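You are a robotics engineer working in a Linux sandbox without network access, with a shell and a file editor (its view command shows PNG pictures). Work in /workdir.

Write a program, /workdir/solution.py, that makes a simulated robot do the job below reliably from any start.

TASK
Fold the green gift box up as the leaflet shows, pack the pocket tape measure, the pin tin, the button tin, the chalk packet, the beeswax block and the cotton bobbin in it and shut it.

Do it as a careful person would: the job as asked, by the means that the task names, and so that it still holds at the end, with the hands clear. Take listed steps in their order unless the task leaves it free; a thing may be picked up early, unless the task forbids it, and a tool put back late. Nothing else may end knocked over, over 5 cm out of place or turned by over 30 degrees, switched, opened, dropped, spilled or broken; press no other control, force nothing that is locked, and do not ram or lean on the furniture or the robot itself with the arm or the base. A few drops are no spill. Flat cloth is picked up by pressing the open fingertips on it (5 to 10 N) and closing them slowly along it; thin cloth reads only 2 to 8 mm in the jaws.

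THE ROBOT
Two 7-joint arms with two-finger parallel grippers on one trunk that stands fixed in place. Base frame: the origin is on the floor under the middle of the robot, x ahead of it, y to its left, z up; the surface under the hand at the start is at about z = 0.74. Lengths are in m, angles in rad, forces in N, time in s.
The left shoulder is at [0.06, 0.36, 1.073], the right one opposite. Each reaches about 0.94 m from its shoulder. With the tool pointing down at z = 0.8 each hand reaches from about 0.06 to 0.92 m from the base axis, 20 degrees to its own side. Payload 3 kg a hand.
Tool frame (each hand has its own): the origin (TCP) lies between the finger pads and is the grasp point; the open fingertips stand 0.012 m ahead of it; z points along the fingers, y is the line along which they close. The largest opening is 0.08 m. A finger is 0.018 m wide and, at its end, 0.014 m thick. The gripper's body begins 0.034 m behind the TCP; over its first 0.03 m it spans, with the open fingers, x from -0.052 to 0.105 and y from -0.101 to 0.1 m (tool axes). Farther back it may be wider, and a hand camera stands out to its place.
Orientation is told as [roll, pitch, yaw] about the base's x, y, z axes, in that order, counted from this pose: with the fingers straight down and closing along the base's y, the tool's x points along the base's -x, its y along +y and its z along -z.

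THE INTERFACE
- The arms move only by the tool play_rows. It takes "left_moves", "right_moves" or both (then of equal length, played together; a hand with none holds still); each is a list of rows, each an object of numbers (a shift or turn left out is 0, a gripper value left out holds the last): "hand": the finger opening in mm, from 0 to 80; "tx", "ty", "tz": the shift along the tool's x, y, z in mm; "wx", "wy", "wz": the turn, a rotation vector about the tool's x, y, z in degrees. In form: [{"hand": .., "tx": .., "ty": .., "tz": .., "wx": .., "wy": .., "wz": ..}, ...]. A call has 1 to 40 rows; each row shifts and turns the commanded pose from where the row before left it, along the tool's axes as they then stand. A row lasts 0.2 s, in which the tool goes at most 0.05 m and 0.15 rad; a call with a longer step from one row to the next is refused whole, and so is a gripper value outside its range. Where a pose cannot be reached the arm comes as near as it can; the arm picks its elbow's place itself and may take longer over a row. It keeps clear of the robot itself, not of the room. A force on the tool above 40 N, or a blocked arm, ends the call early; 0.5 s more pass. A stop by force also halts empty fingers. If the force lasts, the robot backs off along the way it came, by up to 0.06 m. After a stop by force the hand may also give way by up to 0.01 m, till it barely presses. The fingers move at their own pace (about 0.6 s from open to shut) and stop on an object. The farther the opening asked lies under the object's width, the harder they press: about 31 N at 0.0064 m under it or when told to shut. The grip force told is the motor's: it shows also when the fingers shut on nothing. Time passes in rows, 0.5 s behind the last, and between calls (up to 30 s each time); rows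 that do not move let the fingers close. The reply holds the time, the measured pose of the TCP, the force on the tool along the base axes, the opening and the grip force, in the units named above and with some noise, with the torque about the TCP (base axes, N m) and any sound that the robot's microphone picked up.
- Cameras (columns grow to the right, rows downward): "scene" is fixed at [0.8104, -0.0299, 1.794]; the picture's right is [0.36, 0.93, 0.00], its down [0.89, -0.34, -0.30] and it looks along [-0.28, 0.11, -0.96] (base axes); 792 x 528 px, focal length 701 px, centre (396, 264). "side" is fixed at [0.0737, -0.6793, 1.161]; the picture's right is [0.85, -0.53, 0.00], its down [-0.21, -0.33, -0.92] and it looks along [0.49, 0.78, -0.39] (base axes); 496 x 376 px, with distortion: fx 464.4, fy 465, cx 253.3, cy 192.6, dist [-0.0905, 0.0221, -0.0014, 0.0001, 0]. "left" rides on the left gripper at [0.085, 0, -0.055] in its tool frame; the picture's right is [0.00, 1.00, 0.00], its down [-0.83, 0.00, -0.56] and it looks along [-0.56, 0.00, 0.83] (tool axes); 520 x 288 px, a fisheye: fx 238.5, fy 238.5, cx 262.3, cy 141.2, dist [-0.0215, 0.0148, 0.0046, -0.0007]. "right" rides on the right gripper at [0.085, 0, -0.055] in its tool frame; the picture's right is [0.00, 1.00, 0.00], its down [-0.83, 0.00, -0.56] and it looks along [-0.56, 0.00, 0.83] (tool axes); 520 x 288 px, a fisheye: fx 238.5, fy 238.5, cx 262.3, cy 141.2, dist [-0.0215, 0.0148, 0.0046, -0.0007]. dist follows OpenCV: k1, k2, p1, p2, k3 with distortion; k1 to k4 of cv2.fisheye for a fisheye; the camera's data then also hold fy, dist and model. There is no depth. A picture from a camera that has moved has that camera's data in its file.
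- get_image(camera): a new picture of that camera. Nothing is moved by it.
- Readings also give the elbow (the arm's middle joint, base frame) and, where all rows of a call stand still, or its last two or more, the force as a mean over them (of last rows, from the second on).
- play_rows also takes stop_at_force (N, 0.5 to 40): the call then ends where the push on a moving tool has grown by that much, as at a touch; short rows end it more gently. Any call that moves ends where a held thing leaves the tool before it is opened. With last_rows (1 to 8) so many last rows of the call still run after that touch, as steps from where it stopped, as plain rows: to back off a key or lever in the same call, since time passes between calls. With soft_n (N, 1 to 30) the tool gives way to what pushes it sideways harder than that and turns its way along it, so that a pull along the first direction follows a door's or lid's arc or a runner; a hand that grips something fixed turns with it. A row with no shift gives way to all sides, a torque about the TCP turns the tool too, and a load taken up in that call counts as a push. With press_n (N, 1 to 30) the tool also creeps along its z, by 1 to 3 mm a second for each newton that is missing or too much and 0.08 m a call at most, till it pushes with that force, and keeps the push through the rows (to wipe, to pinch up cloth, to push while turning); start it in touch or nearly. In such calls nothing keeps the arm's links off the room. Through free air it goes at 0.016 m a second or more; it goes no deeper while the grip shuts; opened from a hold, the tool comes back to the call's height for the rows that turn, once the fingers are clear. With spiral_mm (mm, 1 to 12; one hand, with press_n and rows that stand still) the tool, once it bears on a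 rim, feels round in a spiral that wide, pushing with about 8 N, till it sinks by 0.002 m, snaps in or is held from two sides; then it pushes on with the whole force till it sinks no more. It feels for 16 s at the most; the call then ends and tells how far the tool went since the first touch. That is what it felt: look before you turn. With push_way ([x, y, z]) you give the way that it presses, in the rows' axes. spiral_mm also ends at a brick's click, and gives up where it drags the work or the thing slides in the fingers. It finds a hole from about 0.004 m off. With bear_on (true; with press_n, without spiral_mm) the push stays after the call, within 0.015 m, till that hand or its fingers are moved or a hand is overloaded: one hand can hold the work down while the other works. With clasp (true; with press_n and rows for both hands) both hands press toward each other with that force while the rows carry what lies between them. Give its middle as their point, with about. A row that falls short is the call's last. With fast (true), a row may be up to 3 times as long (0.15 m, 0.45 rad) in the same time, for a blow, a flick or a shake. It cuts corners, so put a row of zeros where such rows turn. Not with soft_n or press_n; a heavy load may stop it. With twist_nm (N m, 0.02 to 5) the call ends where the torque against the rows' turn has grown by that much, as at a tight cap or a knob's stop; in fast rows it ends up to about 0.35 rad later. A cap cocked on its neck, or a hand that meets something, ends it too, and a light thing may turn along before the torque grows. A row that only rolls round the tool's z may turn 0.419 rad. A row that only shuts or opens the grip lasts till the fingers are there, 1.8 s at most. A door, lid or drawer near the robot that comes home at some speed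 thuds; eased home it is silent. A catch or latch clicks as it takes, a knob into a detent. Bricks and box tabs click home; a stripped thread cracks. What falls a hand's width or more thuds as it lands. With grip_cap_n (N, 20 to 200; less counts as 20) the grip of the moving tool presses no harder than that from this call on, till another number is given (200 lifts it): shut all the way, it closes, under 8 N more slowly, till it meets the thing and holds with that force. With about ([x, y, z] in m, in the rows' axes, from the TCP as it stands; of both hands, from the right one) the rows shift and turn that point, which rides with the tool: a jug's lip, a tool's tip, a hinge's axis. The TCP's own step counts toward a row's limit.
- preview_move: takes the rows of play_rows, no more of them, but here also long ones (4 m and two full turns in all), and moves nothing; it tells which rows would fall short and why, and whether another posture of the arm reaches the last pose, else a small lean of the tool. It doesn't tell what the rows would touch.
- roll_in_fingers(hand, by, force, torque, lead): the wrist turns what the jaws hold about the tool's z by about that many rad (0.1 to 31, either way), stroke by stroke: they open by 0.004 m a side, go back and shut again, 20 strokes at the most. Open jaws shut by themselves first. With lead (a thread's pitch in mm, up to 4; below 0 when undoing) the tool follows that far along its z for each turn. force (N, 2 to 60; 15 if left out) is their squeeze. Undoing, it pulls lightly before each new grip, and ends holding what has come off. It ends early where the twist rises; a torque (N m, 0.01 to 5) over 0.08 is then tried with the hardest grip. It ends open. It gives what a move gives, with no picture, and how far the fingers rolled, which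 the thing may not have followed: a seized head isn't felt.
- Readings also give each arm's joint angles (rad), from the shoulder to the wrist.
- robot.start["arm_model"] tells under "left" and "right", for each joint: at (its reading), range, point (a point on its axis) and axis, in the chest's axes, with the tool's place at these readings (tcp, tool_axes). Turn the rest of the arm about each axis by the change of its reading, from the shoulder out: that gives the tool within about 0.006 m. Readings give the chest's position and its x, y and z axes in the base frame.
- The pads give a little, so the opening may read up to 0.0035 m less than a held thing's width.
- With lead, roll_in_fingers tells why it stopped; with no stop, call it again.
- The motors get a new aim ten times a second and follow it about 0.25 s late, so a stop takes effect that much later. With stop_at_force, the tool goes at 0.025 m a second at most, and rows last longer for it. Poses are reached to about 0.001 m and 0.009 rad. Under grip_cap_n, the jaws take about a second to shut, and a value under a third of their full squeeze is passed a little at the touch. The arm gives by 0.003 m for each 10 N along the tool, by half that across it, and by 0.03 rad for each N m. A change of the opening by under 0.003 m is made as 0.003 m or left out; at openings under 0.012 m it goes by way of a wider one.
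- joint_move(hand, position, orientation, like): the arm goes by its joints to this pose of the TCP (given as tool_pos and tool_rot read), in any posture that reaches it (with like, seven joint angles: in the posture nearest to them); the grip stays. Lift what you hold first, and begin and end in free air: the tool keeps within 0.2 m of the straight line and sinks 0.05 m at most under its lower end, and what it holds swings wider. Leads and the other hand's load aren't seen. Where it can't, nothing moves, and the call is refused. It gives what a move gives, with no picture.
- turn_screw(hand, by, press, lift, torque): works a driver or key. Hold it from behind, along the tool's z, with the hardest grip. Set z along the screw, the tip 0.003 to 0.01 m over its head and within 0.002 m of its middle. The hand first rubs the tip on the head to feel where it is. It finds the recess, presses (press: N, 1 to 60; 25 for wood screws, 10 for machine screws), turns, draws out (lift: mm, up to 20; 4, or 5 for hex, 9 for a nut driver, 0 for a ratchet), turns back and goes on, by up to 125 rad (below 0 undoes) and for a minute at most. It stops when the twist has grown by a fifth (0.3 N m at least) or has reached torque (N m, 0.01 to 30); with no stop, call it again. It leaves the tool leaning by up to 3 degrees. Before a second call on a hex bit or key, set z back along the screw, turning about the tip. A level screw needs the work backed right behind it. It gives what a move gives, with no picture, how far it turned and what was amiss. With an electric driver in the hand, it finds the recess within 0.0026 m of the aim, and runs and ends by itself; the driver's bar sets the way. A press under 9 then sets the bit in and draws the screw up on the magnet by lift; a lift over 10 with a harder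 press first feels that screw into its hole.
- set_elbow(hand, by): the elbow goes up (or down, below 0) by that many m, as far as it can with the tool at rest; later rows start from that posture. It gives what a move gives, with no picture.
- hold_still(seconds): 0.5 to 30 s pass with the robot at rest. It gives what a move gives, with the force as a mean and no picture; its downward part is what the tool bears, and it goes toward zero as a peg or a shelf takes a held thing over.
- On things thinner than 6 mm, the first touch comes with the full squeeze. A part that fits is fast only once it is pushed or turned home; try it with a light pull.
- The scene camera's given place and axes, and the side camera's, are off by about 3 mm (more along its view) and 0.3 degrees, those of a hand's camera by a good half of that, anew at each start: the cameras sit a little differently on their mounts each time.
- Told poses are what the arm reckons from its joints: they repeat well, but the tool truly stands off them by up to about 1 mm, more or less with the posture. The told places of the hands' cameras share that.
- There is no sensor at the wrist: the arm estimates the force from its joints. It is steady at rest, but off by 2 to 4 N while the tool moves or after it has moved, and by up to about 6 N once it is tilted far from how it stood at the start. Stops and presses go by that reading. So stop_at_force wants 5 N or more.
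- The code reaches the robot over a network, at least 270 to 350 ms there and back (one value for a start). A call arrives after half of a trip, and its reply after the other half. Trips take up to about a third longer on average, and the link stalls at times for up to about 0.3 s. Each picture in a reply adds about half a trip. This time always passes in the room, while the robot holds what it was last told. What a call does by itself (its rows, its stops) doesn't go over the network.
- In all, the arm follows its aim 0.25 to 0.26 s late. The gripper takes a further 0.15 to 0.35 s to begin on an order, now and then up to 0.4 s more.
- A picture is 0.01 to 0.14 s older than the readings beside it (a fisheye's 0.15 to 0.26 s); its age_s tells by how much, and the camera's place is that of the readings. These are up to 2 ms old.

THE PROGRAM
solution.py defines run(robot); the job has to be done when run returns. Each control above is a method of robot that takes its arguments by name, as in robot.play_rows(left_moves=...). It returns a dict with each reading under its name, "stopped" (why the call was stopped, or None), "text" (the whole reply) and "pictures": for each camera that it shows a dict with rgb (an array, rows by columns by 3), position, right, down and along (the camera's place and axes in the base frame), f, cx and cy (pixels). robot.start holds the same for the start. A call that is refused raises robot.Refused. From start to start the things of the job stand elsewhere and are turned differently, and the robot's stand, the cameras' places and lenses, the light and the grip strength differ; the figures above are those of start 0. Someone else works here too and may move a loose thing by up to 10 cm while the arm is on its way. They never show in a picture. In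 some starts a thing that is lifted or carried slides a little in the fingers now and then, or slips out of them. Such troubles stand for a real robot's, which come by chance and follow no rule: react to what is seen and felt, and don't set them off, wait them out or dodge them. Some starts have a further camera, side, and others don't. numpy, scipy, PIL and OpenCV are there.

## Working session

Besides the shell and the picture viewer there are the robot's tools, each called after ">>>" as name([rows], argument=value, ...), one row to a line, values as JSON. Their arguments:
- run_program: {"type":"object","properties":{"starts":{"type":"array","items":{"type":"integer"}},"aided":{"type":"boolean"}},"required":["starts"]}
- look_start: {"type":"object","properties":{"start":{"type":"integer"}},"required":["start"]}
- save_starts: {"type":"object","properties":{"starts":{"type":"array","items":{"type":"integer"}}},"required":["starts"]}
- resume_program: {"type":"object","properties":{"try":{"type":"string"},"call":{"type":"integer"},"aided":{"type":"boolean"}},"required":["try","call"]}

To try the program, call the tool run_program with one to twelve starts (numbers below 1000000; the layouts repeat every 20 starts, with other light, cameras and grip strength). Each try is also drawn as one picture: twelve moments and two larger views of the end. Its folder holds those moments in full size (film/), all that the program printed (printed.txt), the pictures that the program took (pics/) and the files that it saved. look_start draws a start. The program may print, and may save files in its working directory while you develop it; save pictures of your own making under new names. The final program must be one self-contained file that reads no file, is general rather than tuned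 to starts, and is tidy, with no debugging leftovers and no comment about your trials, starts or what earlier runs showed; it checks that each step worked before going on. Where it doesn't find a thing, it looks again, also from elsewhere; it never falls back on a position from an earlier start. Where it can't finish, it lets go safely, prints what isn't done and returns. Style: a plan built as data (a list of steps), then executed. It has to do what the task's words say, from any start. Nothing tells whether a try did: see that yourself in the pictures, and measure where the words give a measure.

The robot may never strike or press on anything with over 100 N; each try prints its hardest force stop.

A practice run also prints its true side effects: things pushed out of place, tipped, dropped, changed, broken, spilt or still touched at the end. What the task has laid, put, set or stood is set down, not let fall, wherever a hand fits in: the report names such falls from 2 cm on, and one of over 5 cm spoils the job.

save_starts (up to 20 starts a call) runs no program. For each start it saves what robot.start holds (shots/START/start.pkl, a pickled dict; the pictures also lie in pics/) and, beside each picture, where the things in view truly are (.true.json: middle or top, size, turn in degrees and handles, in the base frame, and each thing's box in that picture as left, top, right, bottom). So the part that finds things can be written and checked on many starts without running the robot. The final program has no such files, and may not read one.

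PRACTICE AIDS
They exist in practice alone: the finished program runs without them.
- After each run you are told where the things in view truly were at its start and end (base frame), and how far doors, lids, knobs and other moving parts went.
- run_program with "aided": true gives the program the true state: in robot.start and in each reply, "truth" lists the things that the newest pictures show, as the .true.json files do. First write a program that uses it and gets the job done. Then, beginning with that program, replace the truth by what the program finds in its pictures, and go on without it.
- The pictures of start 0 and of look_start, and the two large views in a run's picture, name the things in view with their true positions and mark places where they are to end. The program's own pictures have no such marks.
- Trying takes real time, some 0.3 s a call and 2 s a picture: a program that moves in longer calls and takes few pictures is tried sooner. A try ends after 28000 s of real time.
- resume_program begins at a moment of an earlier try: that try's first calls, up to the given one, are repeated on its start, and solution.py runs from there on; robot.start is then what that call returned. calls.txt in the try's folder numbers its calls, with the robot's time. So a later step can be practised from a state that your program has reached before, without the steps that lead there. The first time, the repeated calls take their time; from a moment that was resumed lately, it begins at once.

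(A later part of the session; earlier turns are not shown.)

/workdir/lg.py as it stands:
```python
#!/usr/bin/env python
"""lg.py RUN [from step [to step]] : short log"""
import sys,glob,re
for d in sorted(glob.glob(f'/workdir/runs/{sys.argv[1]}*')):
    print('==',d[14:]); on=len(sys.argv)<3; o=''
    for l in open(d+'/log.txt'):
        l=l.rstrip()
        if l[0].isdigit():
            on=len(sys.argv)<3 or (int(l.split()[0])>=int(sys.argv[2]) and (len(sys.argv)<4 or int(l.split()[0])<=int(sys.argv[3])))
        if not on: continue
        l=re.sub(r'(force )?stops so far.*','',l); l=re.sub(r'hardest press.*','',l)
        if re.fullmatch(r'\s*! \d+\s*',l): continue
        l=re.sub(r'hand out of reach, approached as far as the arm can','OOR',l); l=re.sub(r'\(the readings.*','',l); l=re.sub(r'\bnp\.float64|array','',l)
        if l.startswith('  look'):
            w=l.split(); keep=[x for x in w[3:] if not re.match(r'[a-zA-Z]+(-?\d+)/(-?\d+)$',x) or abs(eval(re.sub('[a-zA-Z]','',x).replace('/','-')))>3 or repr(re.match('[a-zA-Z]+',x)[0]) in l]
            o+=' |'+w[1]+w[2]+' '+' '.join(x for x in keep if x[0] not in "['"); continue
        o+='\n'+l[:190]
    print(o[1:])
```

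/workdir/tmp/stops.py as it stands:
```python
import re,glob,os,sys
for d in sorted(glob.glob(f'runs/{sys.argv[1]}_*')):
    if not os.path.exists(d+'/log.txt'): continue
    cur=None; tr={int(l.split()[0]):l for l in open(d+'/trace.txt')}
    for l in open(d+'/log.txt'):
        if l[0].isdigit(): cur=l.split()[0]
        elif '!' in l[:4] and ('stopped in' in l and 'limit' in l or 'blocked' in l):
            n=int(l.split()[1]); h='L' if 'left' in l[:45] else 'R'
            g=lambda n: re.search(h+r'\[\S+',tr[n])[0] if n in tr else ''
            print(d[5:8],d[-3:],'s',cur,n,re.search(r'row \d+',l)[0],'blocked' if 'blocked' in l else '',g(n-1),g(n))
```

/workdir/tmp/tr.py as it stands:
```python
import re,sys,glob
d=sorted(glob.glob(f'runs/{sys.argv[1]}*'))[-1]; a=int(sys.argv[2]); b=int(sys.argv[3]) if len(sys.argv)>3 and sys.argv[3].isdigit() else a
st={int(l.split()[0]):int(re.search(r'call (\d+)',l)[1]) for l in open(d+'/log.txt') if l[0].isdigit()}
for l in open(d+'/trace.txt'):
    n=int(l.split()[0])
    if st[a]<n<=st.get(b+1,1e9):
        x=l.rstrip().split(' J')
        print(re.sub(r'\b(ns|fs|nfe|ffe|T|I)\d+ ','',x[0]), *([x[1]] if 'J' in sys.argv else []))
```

```bash
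cd /workdir && sed -n 1,290p src/p7_steps.py
```

```text
# ---------------------------------------------------------------- making room

SLIDE_VIEW = (0, 130, 220)


@dataclass
class Room:
    """What some steps ask of the box's place, as points of the box frame."""
    right: list         # over which the right wrist has to reach
    hands: list         # to which the hands' bodies stand out toward the leaflet
    fingers: list       # where the fingers need room on the table


def best_place(job, room, later):
    """Where the box gives that room, and if it can the later room too; None if it stands well enough.

    The box also has to stay on the table, and away from the left shoulder, close to which that arm can't fold up.
    """
    box = job.box
    names, points, _ = box.rim(box.to_base((0, 0, 1000)), step=20)
    outline = box.to_box(box.place(names, points))[:, :2]
    about = [(*job.places[thing.name].middle, thing.radius) for thing in THINGS if thing.name in job.places]
    about = np.array(about + [(*point, 6) for point in job.leaflet[::2]])

    def on_table(place, spots):
        return np.reshape(spots, (-1, 2)) @ place.axes[:2, :2].T + (place.x, place.y)

    def overlap(place, gap, more=()):
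        return max(0, gap - (cdist(on_table(place, [*outline, *more]), about[:, :2]) - about[:, 2]).min())

    def lack(place, room, spare=0):
        rim = job.edge[abs(job.edge[:, 1] - place.y) < 200, 0]
        edge = np.median(rim) if len(rim) > 10 else box.x - 100
        right = np.linalg.norm(on_table(place, room.right) - SHOULDER['right'], axis=1).max()
        left = np.linalg.norm(on_table(place, (0, 130)) - SHOULDER['left'])
        hands = on_table(place, room.hands)
        leaflet = (hands[:, :1] - job.leaflet[:, 0])[abs(hands[:, 1:] - job.leaflet[:, 1]) < 45].max(initial=-100)
        excess = [right - 788, 0.3 * (335 - left), edge + 92 - place.x, leaflet + 10, 3 * (abs(place.yaw) - 14)]
        return np.maximum(np.add(excess, spare), 0).sum() + overlap(place, 8 + spare, room.fingers)

    def cost(place):
        return (8 * lack(place, room) + lack(place, room, 15) + 0.4 * min(lack(place, later, 15), 40)
                + 0.3 * abs(place.yaw) + 0.02 * np.hypot(place.x - box.x, place.y - box.y))

    def passable(place):
        return all(overlap(box.toward(place, share), 4) <= overlap(box, 4) for share in np.linspace(0, 1, 9))

    if lack(box, room) < 2:
        return None
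    places = [replace(box, x=x, y=y, yaw=yaw)
              for x in range(390, 591, 10) for y in range(45, 301, 15) for yaw in range(-12, 13, 4)]
    best = next(filter(passable, sorted(places, key=cost)), box)
    return best if lack(best, room) + 4 < lack(box, room) else None


def make_room(job, room, later):
    """Slides the box to where the next steps can be done, with two fingertips of the left hand on the far wing."""
    arms = job.arms
    for _ in range(8):
        goal = best_place(job, room, later)
        if not goal:
            return
        job.take_hold(None)
        job.station('right', PARKED['right'])
        job.station('left', SLIDE_VIEW)
        job.look('left')
        arms.lower_elbow('left')
        box = job.box
        start = job.pose((103, 214, CARD + 2), heading(0), opening=76)
        arms.travel('left', start)
        arms.bear('left', 14)
        spot = box.to_box(arms.aim['left'].pos)
        rows = max(np.linalg.norm(goal.to_base(spot) - box.to_base(spot)) / 6, abs(goal.yaw - box.yaw) / 1.5, 4)
        way = [box.toward(goal, share) for share in sweep(0, 1.04, 1 / rows)]
        with suppress(Trouble):
            arms.play({'left': [Pose(place.to_base(spot), place.axes @ heading(0)) for place in way]})
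        job.box = min(way, key=lambda place: np.linalg.norm(place.to_base(spot) - arms.pose('left').pos))
        arms.let_up('left')
        job.station('left', SLIDE_VIEW)
        job.look('left')


# ---------------------------------------------------------------- folding

def free_edge(angle, length):
    """How far out from its crease, and how high, the lower edge of a panel is when it is folded that far."""
    return length * cos(angle) + CARD / 2 * sin(angle), CARD / 2 + length * sin(angle) - CARD / 2 * cos(angle)


def arc(start, end):
    """Fold angles from start to end, closer together where the panel is still low."""
    knots, counts = (0, 16, 62, 180), (0, 11, 26, 46)
    return np.interp(sweep(np.interp(start, knots, counts), np.interp(end, knots, counts), 1), counts, knots)


def push_panel(job, hand, name, top, bite, length, along, lean=18):
    """Folds a panel that lies or leans outward up to the angle top with the back of one finger, and lets it spring back.

    A flat panel is got off the table by friction: the fingertip pushes against its cut edge as it rises.
    """
    panel, arms, start = PANELS[name], job.arms, job.angle(name)
    out = np.array([*panel.out, 0])
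    hinge = np.array([*panel.hinge, 0]) + along * abs(np.cross(EZ, out))
    yaw = 0 if out[1] else FACING[hand]
    axis = EY if out[1] else np.sign(yaw) * EX
    spot = (0, -FINGER * np.sign(heading(yaw)[:, 1] @ out), TIP)
    flat = start < 12

    def tip(x, z, tilt=lean):
        return job.pose(hinge + x * out + z * EZ, turn(axis, tilt) @ heading(yaw), spot, 0)

    def at(angle, away=0):
        if angle > 90:
            x, z = free_edge(angle, length - 8)
            return tip(x, z + 9 * sin(lean))
        x, z = free_edge(angle, length)
        if not flat:
            return tip(x + away, z - 7)
        return tip(x + away - np.interp(angle, (0, 12, 35, 60), (bite, bite + 1.5, bite + 1.5, 2)),
                   z + np.interp(angle, (40, 80), (0.7, -6)), np.interp(angle, (1, 9), (0, lean)))

    arms.travel(hand, tip(length + 8, 75), 90)
    if flat:
        arms.move(hand, [tip(length + 6, 5, 0)])
        arms.move(hand, [tip(length + 4, -0.7, 0), tip(length - bite, -0.7, 0), tip(length - bite, 0.7, 0)], 1.5)
    else:
        arms.move(hand, [tip(length + 6, 8), at(start, 8)], 20)
    arms.move(hand, [at(angle) for angle in arc(0 if flat else start, top)])
    arms.wait(5 if top > 90 else 2)
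    rest = 0.6 * top - 20
    back = [at(angle, flat * 9 * (top - angle) / (top - rest)) for angle in sweep(top, rest, 12)]
    arms.move(hand, back + [at(rest, 14), at(rest, 14).shifted(60 * EZ)])


def push_ear(job, hand, name, top, bite):
    """Swings an ear of an upright side inward to the angle top, and lets it spring back."""
    side = job.angle(PANELS[name].parent)
    sx, sy = PANELS[PANELS[name].parent].out[0], PANELS[name].out[1]
    up, inward, onward = np.array([sx * cos(side), 0, sin(side)]), np.array([-sx * sin(side), 0, cos(side)]), sy * EY
    start = job.angle(name)

    def at(angle, away=0):
        behind = onward * sin(angle) - inward * cos(angle)
        point = ((sx * FLOOR_X, sy * EAR_Y, CARD / 2) + up * np.interp(angle, (30, 90), (22, 14)) + behind * (CARD / 2 + away)
                 + (onward * cos(angle) + inward * sin(angle)) * np.interp(angle, (50, 110), (50, 42)))
        rot = heading(0, 0, sx * np.interp(angle, (40, 130), (max(100 - side, 10), -4)))
        touching = np.tanh(-4 * behind @ rot)
        return job.pose(point, rot, (9 * touching[0], FINGER * touching[1], TIP), 0)

    job.arms.travel(hand, at(max(start - 10, 0), 20), 100)
    job.arms.move(hand, [at(angle) for angle in sweep(max(start - 10, 0), top, 8)])
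    job.arms.wait(4)
    job.arms.move(hand, [at(angle) for angle in sweep(top, 85, 15)] + [at(70, 14), at(70, 14).shifted(60 * EZ)])


def fold(job, hand, station, name, push, top, least, **how):
    """Pushes a panel over to top, and further if need be, till it stays at the angle least or more."""
    limit, bite, angle = top + 12, 6.5, 0
    for attempt in range(5):
        if attempt or job.looked != (hand, station):
            job.station(hand, station)
            job.look(hand, name, most=0.6 * top + 10)
            job.looked = hand, station
        before, angle = angle, job.angle(name)
        if angle >= least:
            return
        if attempt and angle < min(60, before + 6):
            angle = 0
            job.expect({name: angle})
        if attempt and angle < 12:
            bite += 1.5
        elif attempt:
            top = min(limit, top + (least + 3 - angle) / 0.6)
        if attempt < 4:
            job.looked = None
            push(job, hand, name, top, bite, **how)
    raise Trouble(f'the {name} does not stay folded')


def at_front(job, y, z, opening=0, lean=0):
    """The pose that brings the outer edge of the fingertip nearer to the lid to this place."""
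    return job.pose((0, y, z), heading(0, 0, lean), (0, FINGER + opening / 2, TIP), opening)


def raise_front(job, bite):
    """Lifts the front wall, with its inner half still straight, till it is nearly upright. Returns whether it came."""
    arms, edge, start = job.arms, -FLOOR_Y - FRONT, job.angle('front wall')

    def at(angle):
        x, z = free_edge(angle, FRONT)
        return at_front(job, np.interp(angle, (0, 10, 40, 60), (bite, bite + 2, bite + 2, 2)) - FLOOR_Y - x,
                        z + np.interp(angle, (35, 80), (0.7, -9)), lean=np.interp(angle, (0.5, 4.5, 55, 80), (0, 18, 18, 0)))

    arms.travel('right', at_front(job, edge - 9, 60), 130)
    arms.move('right', [at_front(job, edge - 6, 5)])
    if start < 15:
        start = 0
        arms.move('right', [at_front(job, edge + y, z) for y, z in ((-4, -0.7), (bite, -0.7), (bite, 0.7))], 1.5)
    arms.move('right', [at(angle) for angle in (*sweep(0, 6, 0.7), *sweep(8, 80, 2.5)) if angle >= start - 5])
    arms.wait(0.5)
    view = job.view('right')
    return view.marks(view.is_card, job.box.to_base(level_grid(-70, 0, -175, -145, CARD, 5))).mean() < 0.3


def roll_front(job):
    """Rolls the inner wall over the ears and squeezes it against the front wall. Returns whether the jaws felt it.

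    The finger closes in on the wall's top as it goes round, which keeps the wall from leaning in. Near level it eases
    off a few times, so that the ears, which the inner wall drags inward, spring back against the front wall.
    A wall that has been rolled before and has sprung back stands curled, and is met lower down.
    The jaws rock as they squeeze, which lets the tabs ride over the floor.
    """
    arms, curled = job.arms, job.angle('wall top') > 15

    def through(opening, step, *places):
        with suppress(Slipped):
            arms.move('right', [at_front(job, y, z, opening) for y, z in places], step)

    job.expect({'front wall': 51, 'wall top': 50, 'inner wall': 25})
    if curled:
        arms.travel('right', at_front(job, -135, 72, 56), 130)
        through(56, 6, (-85, 72), (-72, 62))
        for y, down, up in ((-64, 52, 58), (-60, 47, 54)):
            through(56, 4, (y, down), (y, down), (y, up))
        through(56, 3, (-54, 42))
    else:
        through(56, 6, (-98, 99), (-72, 100), (-56, 93), (-45.5, 80), (-44.5, 70))
        for down, up in ((57, 65), (52, 61), (47, 57)):
            through(42, 4, (-43, down), (-43, down), (-44.5, up))
    through(42, 3, *[(-42, 45), (-44, 37)] * (not curled), (-48, 30), (-47, 22), (-44, 12), (-42, 6))
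    arms.bear('left', 8)
    with suppress(Trouble):
        through(28, 2, (-43, 6))
    for start in (-72, -78, -79):
        rocking = zip(np.linspace(start, -80, 6), (-6, 6, -6, 6, -4, 0))
        with suppress(Trouble):
            arms.move('right', [job.pose((0, y, 6), heading(0, roll), opening=0) for y, roll in rocking], 1)
        arms.wait(1)
        if arms.opening('right') < 12:
            break
    squeezed = 4 < arms.opening('right') < 12
    arms.jaws('right', 40)
    arms.rise('right', 70, 20)
    return squeezed


def fold_front(job, station):
    """Folds the front wall over the ears and presses its two tabs into the floor's slots."""
    arms = job.arms
    for bite in (4.5, 6, 7.5, 7.5):
        if arms.clicks >= 2:
            break
        arms.bear('left', job.holding.force)
        job.station('right', station)
        if job.angle('wall top') > 15:
            job.look('right')
        else:
            job.look('right', 'front wall', most=56)
            if not raise_front(job, bite):
                continue
        if not roll_front(job):
            continue
        for x in (0, 50, -50):
            if arms.clicks < 2:
                arms.travel('right', job.pose((x, -77, 60), heading(0), opening=0), 80)
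                arms.move('right', [job.pose((x, -77, 46), heading(0))], 2)
                arms.rise('right', 30)
    if arms.clicks < 2:
        raise Trouble('the tabs do not click into the floor')
    job.expect({name: 90 for name in ('far side', 'near side', 'far front ear', 'near front ear', 'front wall')})
    job.expect({'wall top': 82, 'inner wall': 98})
    job.looked = None


def lid_point(wall, lid, along, outside=CARD / 2):
    """Y and Z of the point that far along the lid from its crease, and that far outside of its middle plane."""
    return np.array([FLOOR_Y + WALL * cos(wall) + along * cos(wall + lid) + outside * sin(wall + lid),
                     CARD / 2 + WALL * sin(wall) + along * sin(wall + lid) - outside * cos(wall + lid)])


def raise_back(job, station):
    """Bends the flap up, then lifts the lid by the flap's crease and pushes the back wall upright."""
    arms, hand = job.arms, 'left'

    def tip(y, z, lean=0, up_finger=0):
        return job.pose((0, y, z), heading(-90, -lean), (-9, 0, TIP - up_finger), 0)

    def at(angle, up_finger=1.5):
```

```bash
cd /workdir && sed -n 291,560p src/p7_steps.py
```

```text
        radius = np.interp(angle, (0, 6, 32), (200.8, 199.5, 199)) - bite
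        return tip(FLOOR_Y + radius * cos(angle), 2 + radius * sin(angle), np.interp(angle, (2, 15, 32), (0, 28, 55)), up_finger)

    def on_lid(*states):
        return [tip(*lid_point(wall, lid, along), lean) for wall, lid, along, lean in states]

    for bite in (0, 1.5, 3, None):
        job.station(hand, station)
        job.look(hand, 'back wall', 'flap')
        if job.angle('back wall') > 25:
            return
        if bite is None:
            raise Trouble('the back wall does not rise')
        arms.travel(hand, tip(340, 90))
        arms.move(hand, [tip(335, 8)])
        arms.move(hand, [tip(*(FLAP_Y, 0) + np.array(free_edge(angle, FLAP)), 11, np.interp(angle, (25, 60), (12, 6)))
                         for angle in sweep(25, 92, 5)], 10)
        arms.move(hand, [tip(286, 30, 11), tip(286, 14, 11), tip(287, 5, 11), tip(287, 0.8)], 3)
        arms.move(hand, [tip(283 - bite, 0.8)], 1)
        arms.wait(3)
        arms.move(hand, [at(angle) for angle in (*sweep(0.7, 5, 0.7), *sweep(6, 32, 2))])
        arms.move(hand, [at(32, 28)], 4)
        arms.move(hand, on_lid((45, 13, 126, 50), (61, 12, 127, 40), (78, 12, 128, 30), (91, 16, 130, 25)), 8)
        arms.wait(5)
        arms.move(hand, on_lid((75, 12, 132, 30), (60, 10, 134, 40), (40, 5, 135, 50)), 12)
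        arms.move(hand, [tip(280, 100, 50), tip(350, 200, 20)])
        job.expect({'lid': 5, 'flap': 52})


# ---------------------------------------------------------------- packing

TOP_VIEW = (0, -20, 170)
REACH = 790         # of the right wrist from its shoulder, seen from above


@dataclass
class Grip:
    yaw: float
    lean: float         # of the wrist toward the camera's side, which adds reach
    width: float        # of the thing between the fingers
    spare: float        # of the opening over that width

    def pose(self, middle, height):
        return Pose(np.array([*middle, TABLE + height]), heading(self.yaw) @ turn(EY, -self.lean), self.width + self.spare)


def room_at(job, points, without):
    """How far each point is from the box, the leaflet and the things on the table other than one."""
    heights, local = points[:, 2] - TABLE, job.box.to_box(points)
    gaps = [np.max([abs(local[:, 0]) - FLOOR_X - 2, abs(local[:, 1] - 110) - 194, heights - WALL - 2], 0)]
    if len(job.leaflet):
        gaps.append(cdist(points[:, :2], job.leaflet).min(1) + 0.5 * heights)
    for other in THINGS:
        if other is not without and other.name in job.places:
            gaps.append(np.maximum(cdist(points[:, :2], [job.places[other.name].middle])[:, 0] - other.radius, heights - other.size[2]))
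    return np.min(gaps, 0)


def choose_grip(job, thing, place):
    """The grip that is within reach and keeps best clear; if it can be, an upright one across the thing's width."""
    x, y = place.middle - SHOULDER['right']
    usual = np.degrees(np.arctan2(y, x)) + 10
    if thing.round:
        ways = [(usual + turned, thing.size[1]) for turned in range(-90, 91, 15)]
    else:
        ways = [(usual + wrap(place.yaw + turned - usual, 180), width) for turned, width in ((0, thing.size[1]), (90, thing.size[0]))]

    def merit(grip):
        pose, sides = grip.pose(place.middle, thing.size[2] + 1), np.array([1, -1])
        fingers = block((-9, 0, 9), np.outer(sides, (pose.opening / 2, pose.opening / 2 + FINGER)).ravel(), (TIP,))
        knuckles = block((-11, 11), sides * (pose.opening / 2 + 26), (-30,))
        body = np.vstack([block((-25, 25), range(-100, 101, 25), (-35,)), block((-52, 75, 105), (-20, 20), (-44,))])
        fingers, body = (room_at(job, part @ pose.rot.T + pose.pos, thing).min() for part in (np.vstack([fingers, knuckles]), body))
        beyond = np.linalg.norm((pose.pos - 219 * pose.rot[:, 2])[:2] - SHOULDER['right']) - REACH
        return (min(fingers, 10) + min(body, 10) + 4 * min(fingers, body, 0) - 3 * max(beyond, 0) + 0.1 * grip.spare
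                - 0.1 * grip.lean - 16 * (not packs(grip, thing)) - 0.01 * abs(grip.yaw - job.box.yaw - thing.grip))

    return max((Grip(yaw, lean, width, spare) for yaw, width in ways for lean in (0, 10, 18, 25) for spare in (10, 16, 24)), key=merit)


def packs(grip, thing):
    return grip.lean == 0 and grip.width == thing.size[1]


def set_down(job, pose, opening):
    """Lowers what the right hand holds to this pose or till it touches, and lets it go."""
    job.arms.move('right', [pose.shifted(24 * EZ)], 20)
    job.arms.move('right', [pose], 5, stop_at_force=8)
    job.arms.jaws('right', opening, 3)


def shift_aside(job, thing, place, grip):
    """Sets the held thing down on a free spot nearby, where a better grip can be had."""
    spots = level_grid(np.median(job.edge[:, 0]) + 70 if len(job.edge) else 500, 720, -380, 100, TABLE, 15).reshape(-1, 3)
    beyond = np.linalg.norm(spots[:, :2] - SHOULDER['right'], axis=1) - REACH + 60
    merits = np.minimum(room_at(job, spots, thing), 75) - np.maximum(beyond, 0) - 0.1 * np.linalg.norm(spots[:, :2] - place.middle, axis=1)
    middle = spots[merits.argmax(), :2]
    down = replace(grip.pose(middle, thing.size[2] + 1), opening=None)
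    job.arms.move('right', [job.arms.aim['right'].at_height(60), down.at_height(60)], 20)
    set_down(job, down, grip.width + 16)
    job.arms.rise('right', 80, 20)
    job.places[thing.name] = replace(place, middle=middle)


def pick(job, thing):
    """Takes the thing off the table with a grip that packs it. Returns the width of the grip."""
    arms, hand = job.arms, 'right'
    for _ in range(7):
        if thing.name not in job.places:
            locate_things(job, [thing])
        place = job.places.pop(thing.name)
        grip = choose_grip(job, thing, place)
        reach = place.middle + 45 * np.array([cos(grip.yaw), sin(grip.yaw)]) - SHOULDER[hand]
        view = look_from(job, hand, *SHOULDER[hand] + reach * min(1, REACH / np.linalg.norm(reach)), 125, grip.yaw)
        seen = find_thing(view, thing, place.middle, 160)
        if not seen:
            continue
        turned = 0 if thing.round else wrap(seen.yaw - place.yaw, 180)
        if np.linalg.norm(seen.middle - place.middle) > 12 or abs(turned) > 12:
            job.places[thing.name] = seen
            continue
        grip.yaw += turned
        grasp = grip.pose(seen.middle, thing.size[2] + 1)
        arms.move(hand, [replace(grasp.at_height(85), opening=grasp.opening), grasp.shifted(42 * EZ), grasp.shifted(40 * EZ)], 25)
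        if not arms.move(hand, [grasp], 5, stop_at_force=9):
            arms.jaws(hand, 0, 7, grip_cap_n=20)
            width = arms.opening(hand)
            if -5 < width - grip.width < 4:
                if packs(grip, thing):
                    return width
                shift_aside(job, thing, seen, grip)
                continue
            arms.jaws(hand, grasp.opening, 3)
        arms.rise(hand, 80, 20)
    raise Trouble(f'the {thing.name} cannot be picked up')


def put(job, thing, width):
    """Carries the held thing into the box, sets it down and pushes it the last stretch."""
    arms, hand = job.arms, 'right'
    rot, (x, y), height = heading(thing.grip), thing.goal, thing.size[2] + 1 + CARD

    def at(x, z, opening=None):
        return job.pose((x, y, z), rot, (0, 0, 0), opening)

    origin, above = arms.aim[hand], at(x - thing.nudge, 84)
    try:
        arms.move(hand, [origin.at_height(84)], 20)
        arms.move(hand, [above, above], 25)
        if arms.opening(hand) < width - 8:
            raise Slipped(f'the {thing.name} slipped out of the fingers')
        set_down(job, at(x - thing.nudge, height), width + 8)
    except Trouble:
        if abs(arms.opening(hand) - width) < 4:
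            arms.travel(hand, origin.at_height(84), 84)
            set_down(job, origin, width + 12)
        raise
    on_floor = arms.pose(hand).pos[2] < TABLE + height + 6
    arms.rise(hand, 20, 10)
    if thing.nudge and on_floor:
        way = np.sign(thing.nudge)
        end = x - way * (thing.size[1] / 2 + FINGER)
        start = end - thing.nudge - 5 * way
        arms.move(hand, [at(start, height + 19, 0)] + [at(start, height + 19)] * 2, 8)
        arms.move(hand, [at(start, 23), at(end, 23), at(end - 4 * way, 23)], 6)
    arms.rise(hand, 90)


def packed(job, thing):
    """Whether the thing shows inside the box."""
    job.station('right', TOP_VIEW)
    view = job.look('right')
    job.looked = 'right', TOP_VIEW
    mask = view.coloured(*thing.colour) if thing.colour else (view.hsv[..., 1] < 0.25) & (view.hsv[..., 2] > 0.45)
    mask = cv2.morphologyEx(np.uint8(mask), cv2.MORPH_OPEN, np.ones((5, 5)))
    inside = job.box.to_base(level_grid(-86, 86, -72, 76, CARD + thing.size[2], 2))
    return 4 * view.marks(mask, inside).sum() > 0.35 * (thing.size[0] - 2 * thing.rim) * (thing.size[1] - 2 * thing.rim)


def pack(job, thing):
    if job.looked == ('right', TOP_VIEW) or not packed(job, thing):
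        put(job, thing, pick(job, thing))
        if not packed(job, thing):
            raise Trouble(f'the {thing.name} does not show in the box')


# ---------------------------------------------------------------- shutting

def measure_slide(job):
    """Finds the box anew while its lid is held half shut. Returns how far it has slid toward its front."""
    view, before = job.view('right'), job.box
    held = before.folded({'back wall': 89, 'lid': 66})
    starts = [replace(held, x=x, y=y) for x, y, _ in held.to_base([(0, -slid, 0) for slid in (0, 9, 18, 27)])]
    box, share = max((fit_box([view], start, ['back wall', 'lid']) for start in starts), key=lambda fit: fit[1])
    if share < 0.4:
        raise Trouble('the box does not look as it should')
    job.box = before.toward(box, 1)
    return box.to_box(before.to_base((0, FLOOR_Y, 0)))[1] - FLOOR_Y


def covered(job):
    """Whether the lid hides what is in the box."""
    job.station('left', PARKED['left'])
    job.station('right', (0, -130, 200))
    view, top = job.view('right'), job.box.to_base(level_grid(-70, 71, -60, 61, WALL + CARD, 5))
    return view.marks(view.is_card, top).sum() > 3 * view.marks(1 - view.is_card, top).sum()


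def shut(job):
    """The left hand brings the lid down while the right one tucks the flap in behind the front wall."""
    arms, span = job.arms, 80

    def on_lid(wall, lid, along, lean, opening=0, pad=False):
        return job.pose((0, *lid_point(wall, lid, along)), heading(0, -lean), (0, -opening / 2 - FINGER * (not pad), TIP), opening)

    def astride(lid):
        """One finger on the lid, the other behind the back wall, which keeps the box from sliding back."""
        slope, drop = 90 - lid, span / 4 - 7
        roll = slope + np.degrees(np.arcsin((CARD / 2 - 2.6 * sin(slope) + drop * cos(slope)) / span))
        return job.pose((0, FLOOR_Y + 2.6, WALL + CARD / 2 - drop), heading(0, -roll), (0, span / 2, TIP), span)

    def on_flap(lid, flap, along, away=0):
        way = 90 + lid + flap
        y, z = (lid_point(90, lid, FLAP_Y - LID_Y, 0) + along * np.array([cos(way), sin(way)])
                + (CARD / 2 + away) * np.array([sin(way), -cos(way)]))
        return from_front(y, z)

    def from_front(y, z):
        return job.pose((0, y, z), heading(90, 35), (-9, 0, TIP), 0)

    job.take_hold(replace(ON_FRONT_WALL, force=15))
    arms.travel('left', job.pose((0, 335, 200), heading(0, -20), opening=0), 200)
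    arms.move('left', [job.pose((0, 290, 120), heading(0, -45), (0, -FINGER, TIP)), on_lid(30, 6, 128, 52)])
    arms.move('left', [on_lid(50, 8, 128, 50), on_lid(70, 10, 128, 40), on_lid(90, 14, 128, 30), on_lid(91, 25, 128, 30)], 8)
    arms.move('left', [on_lid(91, 25, 128 - 0.525 * opening, 30, opening) for opening in range(0, 81, 4)])
    arms.move('left', [on_lid(91, lid, 86, 30, 80) for lid in (29, 34)], 4)
    arms.wait(1)
    job.holding = None
    arms.move('right', [arms.pose('right').shifted(job.box.axes @ way) for way in ((0, -3, 8), (0, -150, 20))], 15)
    arms.move('right', [job.pose((0, -190, 150), heading(90), (0, 0, 0), 0)])
    arms.move('left', [on_lid(90, lid, 86, 30, 80) for lid in range(36, 61, 4)] + [astride(69)], 4)
    job.expect({'back wall': 45, 'lid': 38})
    for _ in range(3):
        slid = measure_slide(job)
        if slid < 2:
            break
        span = max(54, span - slid / cos(30))
        arms.move('left', [astride(69)], 2)
    arms.move('right', [from_front(-150, 130), on_flap(69, 52, 32, 13)], 25)
    arms.move('right', [on_flap(69, flap, along) for flap, along in ((52, 32), (65, 31), (80, 29.5), (95, 28), (108, 26))], 3)
    for lid, along in ((72, 25), (75, 22), (78, 18.5)):
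        arms.play({'right': arms.aim['right'].line_to(on_flap(lid, 108, along), 0, 5),
                   'left': arms.aim['left'].line_to(astride(lid), 0, 5)})
    arms.move('right', [from_front(-90, 72)], 5)
    arms.move('right', [from_front(-200, 130)])
    arms.move('left', [astride(lid) for lid in (81, 85, 90, 92)], 3, stop_at_force=14 * 80 / span)
    pressing = arms.pose('left')
    level = (pressing.pos + pressing.rot @ (0, -span / 2, TIP))[2] < TABLE + WALL + CARD + 3
    arms.wait(6 if level else 0.5)
    arms.move('left', [arms.aim['left'].shifted(job.box.axes @ (0, 10, 20))], 5)
    arms.rise('left', 160)
    if not (level and covered(job)):
        raise Trouble('the lid does not stay shut')
```

```bash
cd /workdir && python tmp/stops.py 087; ./lg.py 087_start245 14 16; python tmp/tr.py 087_start245 15
```

```text
087 245 s 8 116 row 3  L[-2,148,17]F-1,3,9w80e3 L[-2,148,17]F1,0,3w80e3
087 245 s 15 230 row 22  R[2,-76,68]F-1,-1,18w80e7 R[2,-75,68]F0,1,1w80e7
087 246 s 3 72 row 9  R[-161,-55,17]F2,-0,-0w0e1 R[-156,-55,13]F-0,1,1w10e8
087 246 s 8 138 row 9  R[0,-206,17]F2,1,-0w0e0 R[2,-201,12]F2,0,-2w0e6
087 246 s 8 167 row 13  L[1,150,18]F-1,1,6w80e2 L[1,153,18]F0,1,-1w80e4
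087 246 s 14 260 row 10  L[0,348,17]F-2,-1,-0w0e0 L[-0,342,13]F-1,0,1w10e7
087 246 s 14 281 row 11  L[0,347,17]F0,1,-0w0e0 L[0,343,13]F-0,2,-1w8e8
087 246 s 14 301 row 9  L[-1,348,17]F-1,-1,2w0e1 L[-1,343,13]F-1,1,-2w9e9
087 246 s 14 302 row 1  L[-1,343,13]F-1,1,-2w9e9 L[-1,343,13]F-1,2,-1w27e1
087 246 s 15 426 row 4  L[0,296,16]F1,2,5w0e3 L[0,294,16]F1,1,1w0e6
087 248 s 3 41 row 11  R[-161,-54,17]F1,0,-1w0e1 R[-155,-55,13]F-2,-1,-1w8e6
087 252 s 8 111 row 3  L[-0,146,17]F-0,1,8w80e3 L[-0,147,17]F-2,-1,-1w80e3
087 253 s 8 143 row 2  L[1,147,17]F2,1,9w80e3 L[0,146,17]F1,-1,2w80e3
087 254 s 3 66 row 8  L[1,54,17]F-3,-2,30w79e9 L[2,54,18]F1,-0,-1w80e9
087 257 s 9 120 row 20  L[103,215,15]F-3,-1,13w76e7 L[74,120,15]F1,-1,0w76e37
087 259 s 8 98 row 3  L[-2,147,17]F-1,2,9w80e3 L[-2,148,18]F-2,1,-2w80e4
== 087_start245
14 start the flap call 204 t520 533,103,-4 |212l d-2.3,-3.0,-0.5 nbe77/84 fbe76/84 fl22/24
15 raise the back wall call 212 t546 532,102,-4 |217r d0.5,-0.7,-0.5 |223l d-2.0,-3.1,-0.5 nbe78/84
  ! 230 stopped in row 22 (right hand): the force on the tool passed its limit at 40 N
  PRINT raise the back wall: stopped in row 22 (right hand): the force on the tool passed its limit at 40 N  |240r d0.3,13.2,-0.6 nbe78/83 F84/90
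  PRINT raise the back wall: the card is not where the fingers should bear on it |257r d0.2,13.5,-0.6 fbe78/83 F84/90
  PRINT raise the back wall: the card is not where the fingers should bear on it |274r d0.1,12.6,-0.0 fbe78/83 F84/89 I98/94
  PRINT raise the back wall: the card is not where the fingers should bear on it
  PRINT Not done from 15 raise the back wall
213 t549 534,104 nbe84 fbe84 nw91 fw91 fl24 L[-1,332,189]F3,0,-0w0e1 R[0,155,29]F-0,0,-0w80e2
214 t550 534,104 nbe84 fbe84 nw91 fw91 fl24 L[-1,332,189]F3,0,0w0e1 R[1,156,119]F1,2,-2w80e1
215 t553 534,104 nbe84 fbe84 nw91 fw91 fl24 L[-0,420,199]F1,-1,-0w0e1 R[1,156,119]F1,2,-1w80e1
216 t556 534,104 F90 fl24 L[-0,420,199]F1,1,1w0e0 R[1,-78,202]F0,3,0w0e3
218 t559 534,104 nbe84 F90 L[-2,419,199]F2,1,1w0e0 R[-2,-79,70]F0,1,1w80e2
219 t560 534,104 nbe84 F90 L[-2,418,199]F2,1,1w0e0 R[-1,-78,68]F0,3,10w80e4
220 t561 534,104 nbe84 F90 L[-2,418,200]F2,1,0w0e0 R[-1,-78,68]F-1,2,15w80e6
221 t562 534,104 nbe84 F90 L[-3,418,200]F2,1,0w0e0 R[-1,-78,68]F-1,2,17w80e7
222 t564 534,104 nbe84 F90 L[-0,330,261]F2,1,2w0e1 R[-1,-78,68]F-1,2,18w80e7
224 t569 534,104 F90 fl24 L[1,348,102]F1,1,2w0e1 R[1,-76,68]F-2,2,17w80e7
225 t570 534,104 F90 fl24 L[0,343,20]F1,1,2w0e1 R[1,-76,68]F-1,2,17w80e7
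226 t575 534,104 F90 L8 fw91 fl69 B4 L[0,296,50]F1,6,1w0e2 R[1,-76,68]F-1,1,17w80e7
227 t579 534,104 F90 fw91 fl92 L[0,298,14]F1,4,4w0e2 R[1,-76,68]F-1,-0,17w80e7
228 t580 534,102 F90 fw91 fl93 L[0,295,13]F2,9,2w0e3 R[2,-76,68]F-1,-0,18w80e7
229 t584 534,102 F90 fw91 fl93 L[0,295,13]F2,9,2w0e3 R[2,-76,68]F-1,-1,18w80e7
230 t589 532,87 F90 fl46 B46 L[-0,273,94]F-0,1,0w0e15 R[2,-75,68]F0,1,1w80e7
231 t590 532,86 F90 fl46 B50 L[-0,272,107]F2,2,-1w0e1 R[2,-76,68]F0,1,0w80e1
232 t592 532,75 fbe83 F90 L[-9,373,201]F2,1,1w0e1 R[2,-76,68]F-0,1,1w80e1
233 t594 532,75 nbe83 F90 L[-9,372,201]F2,1,1w0e1 R[2,-77,81]F0,2,-0w80e2
234 t596 532,75 F90 fl46 L[-8,372,200]F2,2,1w0e1 R[9,-176,200]F0,2,-0w80e2
235 t599 532,75 fbe83 F90 L[-115,411,281]F1,0,-0w0e1 R[9,-176,200]F0,2,-0w80e1
236 t601 532,75 F90 nw91 fl46 L[-115,411,281]F1,-1,-0w0e0 R[-55,-358,280]F0,1,0w80e2
237 t607 532,75 F90 nw91 fl46 L[-115,411,281]F1,1,1w0e0 R[-53,-356,280]F-0,1,1w80e2
238 t610 532,75 F90 nw91 fw91 fl46 L[-0,420,200]F1,2,1w0e1 R[-54,-356,280]F-1,2,-0w80e1
239 t613 532,75 nbe83 F90 L[-0,421,200]F1,1,0w0e0 R[-2,-78,200]F0,-0,2w0e2
241 t616 532,75 fbe83 F90 L[-4,434,200]F1,1,0w0e0 R[1,-78,71]F1,1,1w80e2
242 t617 532,75 fbe83 F90 L[-4,433,200]F1,1,0w0e0 R[1,-77,65]F0,0,1w80e1
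243 t618 532,75 fbe83 F90 L[-4,433,200]F1,1,0w0e0 R[1,-77,60]F-0,1,1w80e2
244 t620 532,75 fbe83 F90 L[-4,433,200]F1,1,-0w0e0 R[1,-77,54]F-1,1,1w80e1
245 t621 532,75 fbe83 F90 L[-4,433,200]F1,1,0w0e0 R[1,-76,51]F0,4,9w80e4
246 t622 531,69 fbe83 F90 L[-4,433,200]F1,1,0w0e0 R[0,-77,45]F1,2,1w80e1
247 t623 531,66 fbe83 F90 L[-4,433,200]F2,1,0w0e0 R[1,-77,40]F-0,4,2w80e2
248 t624 531,65 fbe83 F90 L[-3,434,212]F1,-0,1w0e1 R[1,-78,40]F-1,3,-0w80e2
249 t626 531,65 fbe83 F90 L[-12,534,212]F2,0,1w0e1 R[1,-77,40]F-1,3,-0w80e2
250 t628 531,65 fbe83 F90 L[-12,533,212]F2,0,1w0e1 R[1,-77,53]F-0,2,-1w80e2
251 t630 531,65 fbe83 F90 L[-11,533,212]F1,2,0w0e0 R[9,-177,201]F-1,1,0w80e1
252 t632 531,65 fbe83 F90 L[-118,424,281]F1,1,2w0e1 R[9,-177,201]F-1,-0,0w80e1
253 t634 531,65 F90 nw91 fl46 L[-117,423,280]F2,1,1w0e0 R[-54,-345,280]F-1,2,1w80e2
254 t636 531,65 F90 nw91 fl46 L[-117,423,280]F2,2,1w0e1 R[-55,-344,280]F-0,1,1w80e2
255 t638 531,65 F90 nw91 fw91 fl46 L[0,420,200]F1,0,2w0e0 R[-56,-344,280]F-0,1,0w80e0
256 t641 531,65 fbe83 F90 L[0,420,200]F1,-0,1w0e0 R[0,-79,200]F1,2,-0w0e0
258 t644 531,65 fbe83 F90 L[1,430,200]F2,-0,1w0e0 R[0,-77,70]F-0,0,2w80e0
259 t646 531,65 fbe83 F90 L[1,430,200]F2,-0,1w0e0 R[0,-77,65]F-1,1,3w80e0
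260 t647 531,65 fbe83 F90 L[1,430,200]F2,-0,1w0e0 R[0,-77,60]F-1,1,3w80e1
261 t648 531,65 fbe83 F90 L[1,430,200]F2,-1,1w0e0 R[0,-77,55]F-1,1,3w80e0
262 t649 531,65 fbe83 F90 L[1,430,200]F2,-0,1w0e0 R[0,-76,52]F-2,2,7w80e2
263 t650 531,65 fbe83 F90 L[1,430,200]F2,-1,1w0e0 R[0,-76,51]F-2,3,13w80e5
264 t652 531,65 fbe83 F90 L[1,430,200]F2,-0,1w0e0 R[1,-76,51]F-4,3,17w80e7
265 t653 531,65 fbe83 F90 L[1,430,212]F1,1,-0w0e0 R[1,-76,51]F-3,3,17w80e6
266 t655 531,58 fbe83 F89 L[-7,529,213]F1,1,-0w0e1 R[0,-78,44]F-0,1,3w80e1
267 t657 531,58 fbe83 F89 L[-7,529,212]F1,2,-0w0e1 R[0,-77,56]F1,0,-0w80e0
268 t659 531,58 fbe83 F89 L[-7,529,212]F1,2,-1w0e1 R[7,-177,200]F-1,2,2w80e1
269 t662 531,58 fbe83 F89 L[-118,433,281]F3,1,1w0e1 R[8,-177,200]F-0,1,1w80e0
270 t664 531,58 F89 nw91 fl46 L[-117,433,280]F2,1,1w0e0 R[-56,-334,280]F-0,1,-0w80e0
271 t666 531,58 F89 nw91 fl46 L[-117,433,280]F1,1,1w0e0 R[-56,-334,280]F1,2,1w80e0
272 t668 531,58 F89 nw91 fw91 fl46 L[1,421,200]F2,1,1w0e1 R[-56,-334,280]F0,3,1w80e0
273 t671 531,58 fbe83 F89 L[0,420,200]F1,0,2w0e1 R[1,-79,199]F-1,0,1w0e1
275 t674 531,58 nbe83 F89 L[-4,428,200]F1,1,1w0e1 R[-0,-78,71]F-0,2,1w80e1
276 t676 531,58 nbe83 F89 L[-4,428,200]F2,0,1w0e1 R[-1,-77,64]F0,1,1w80e1
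277 t677 531,58 nbe83 F89 L[-4,428,200]F2,1,1w0e1 R[-1,-77,59]F0,1,1w80e1
278 t678 531,58 nbe83 F90 L[-4,428,200]F2,1,1w0e1 R[-0,-77,55]F-0,2,4w80e2
279 t679 531,56 nbe83 F90 L[-4,428,200]F2,1,1w0e1 R[-0,-77,51]F0,1,7w80e2
280 t680 531,52 nbe83 F90 L[-4,428,200]F2,0,1w0e1 R[-1,-78,46]F0,2,3w80e1
281 t682 531,51 nbe83 F89 L[-4,428,200]F1,1,1w0e1 R[-1,-77,43]F-1,3,7w79e3
282 t683 530,51 nbe83 F90 L[-4,428,211]F1,1,0w0e1 R[-0,-77,43]F-1,3,7w79e3
283 t685 530,51 nbe83 F90 L[-13,528,211]F1,-1,0w0e1 R[-0,-77,43]F-1,1,7w80e3
284 t686 530,50 nbe83 F89 L[-12,528,211]F1,-1,0w0e1 R[-1,-78,55]F0,1,-2w80e1
285 t688 530,50 fbe83 F89 L[-13,528,211]F2,1,1w0e1 R[8,-177,200]F-1,2,0w80e1
286 t691 530,50 fbe83 F89 L[-121,440,280]F2,1,1w0e1 R[8,-177,201]F-1,1,1w80e1
287 t693 530,50 F89 nw91 fl46 L[-121,440,280]F3,1,2w0e0 R[-54,-327,281]F1,2,1w80e1
288 t695 530,50 F89 nw91 fl46 L[-122,440,280]F2,1,1w0e0 R[-54,-327,280]F0,1,1w80e1
```

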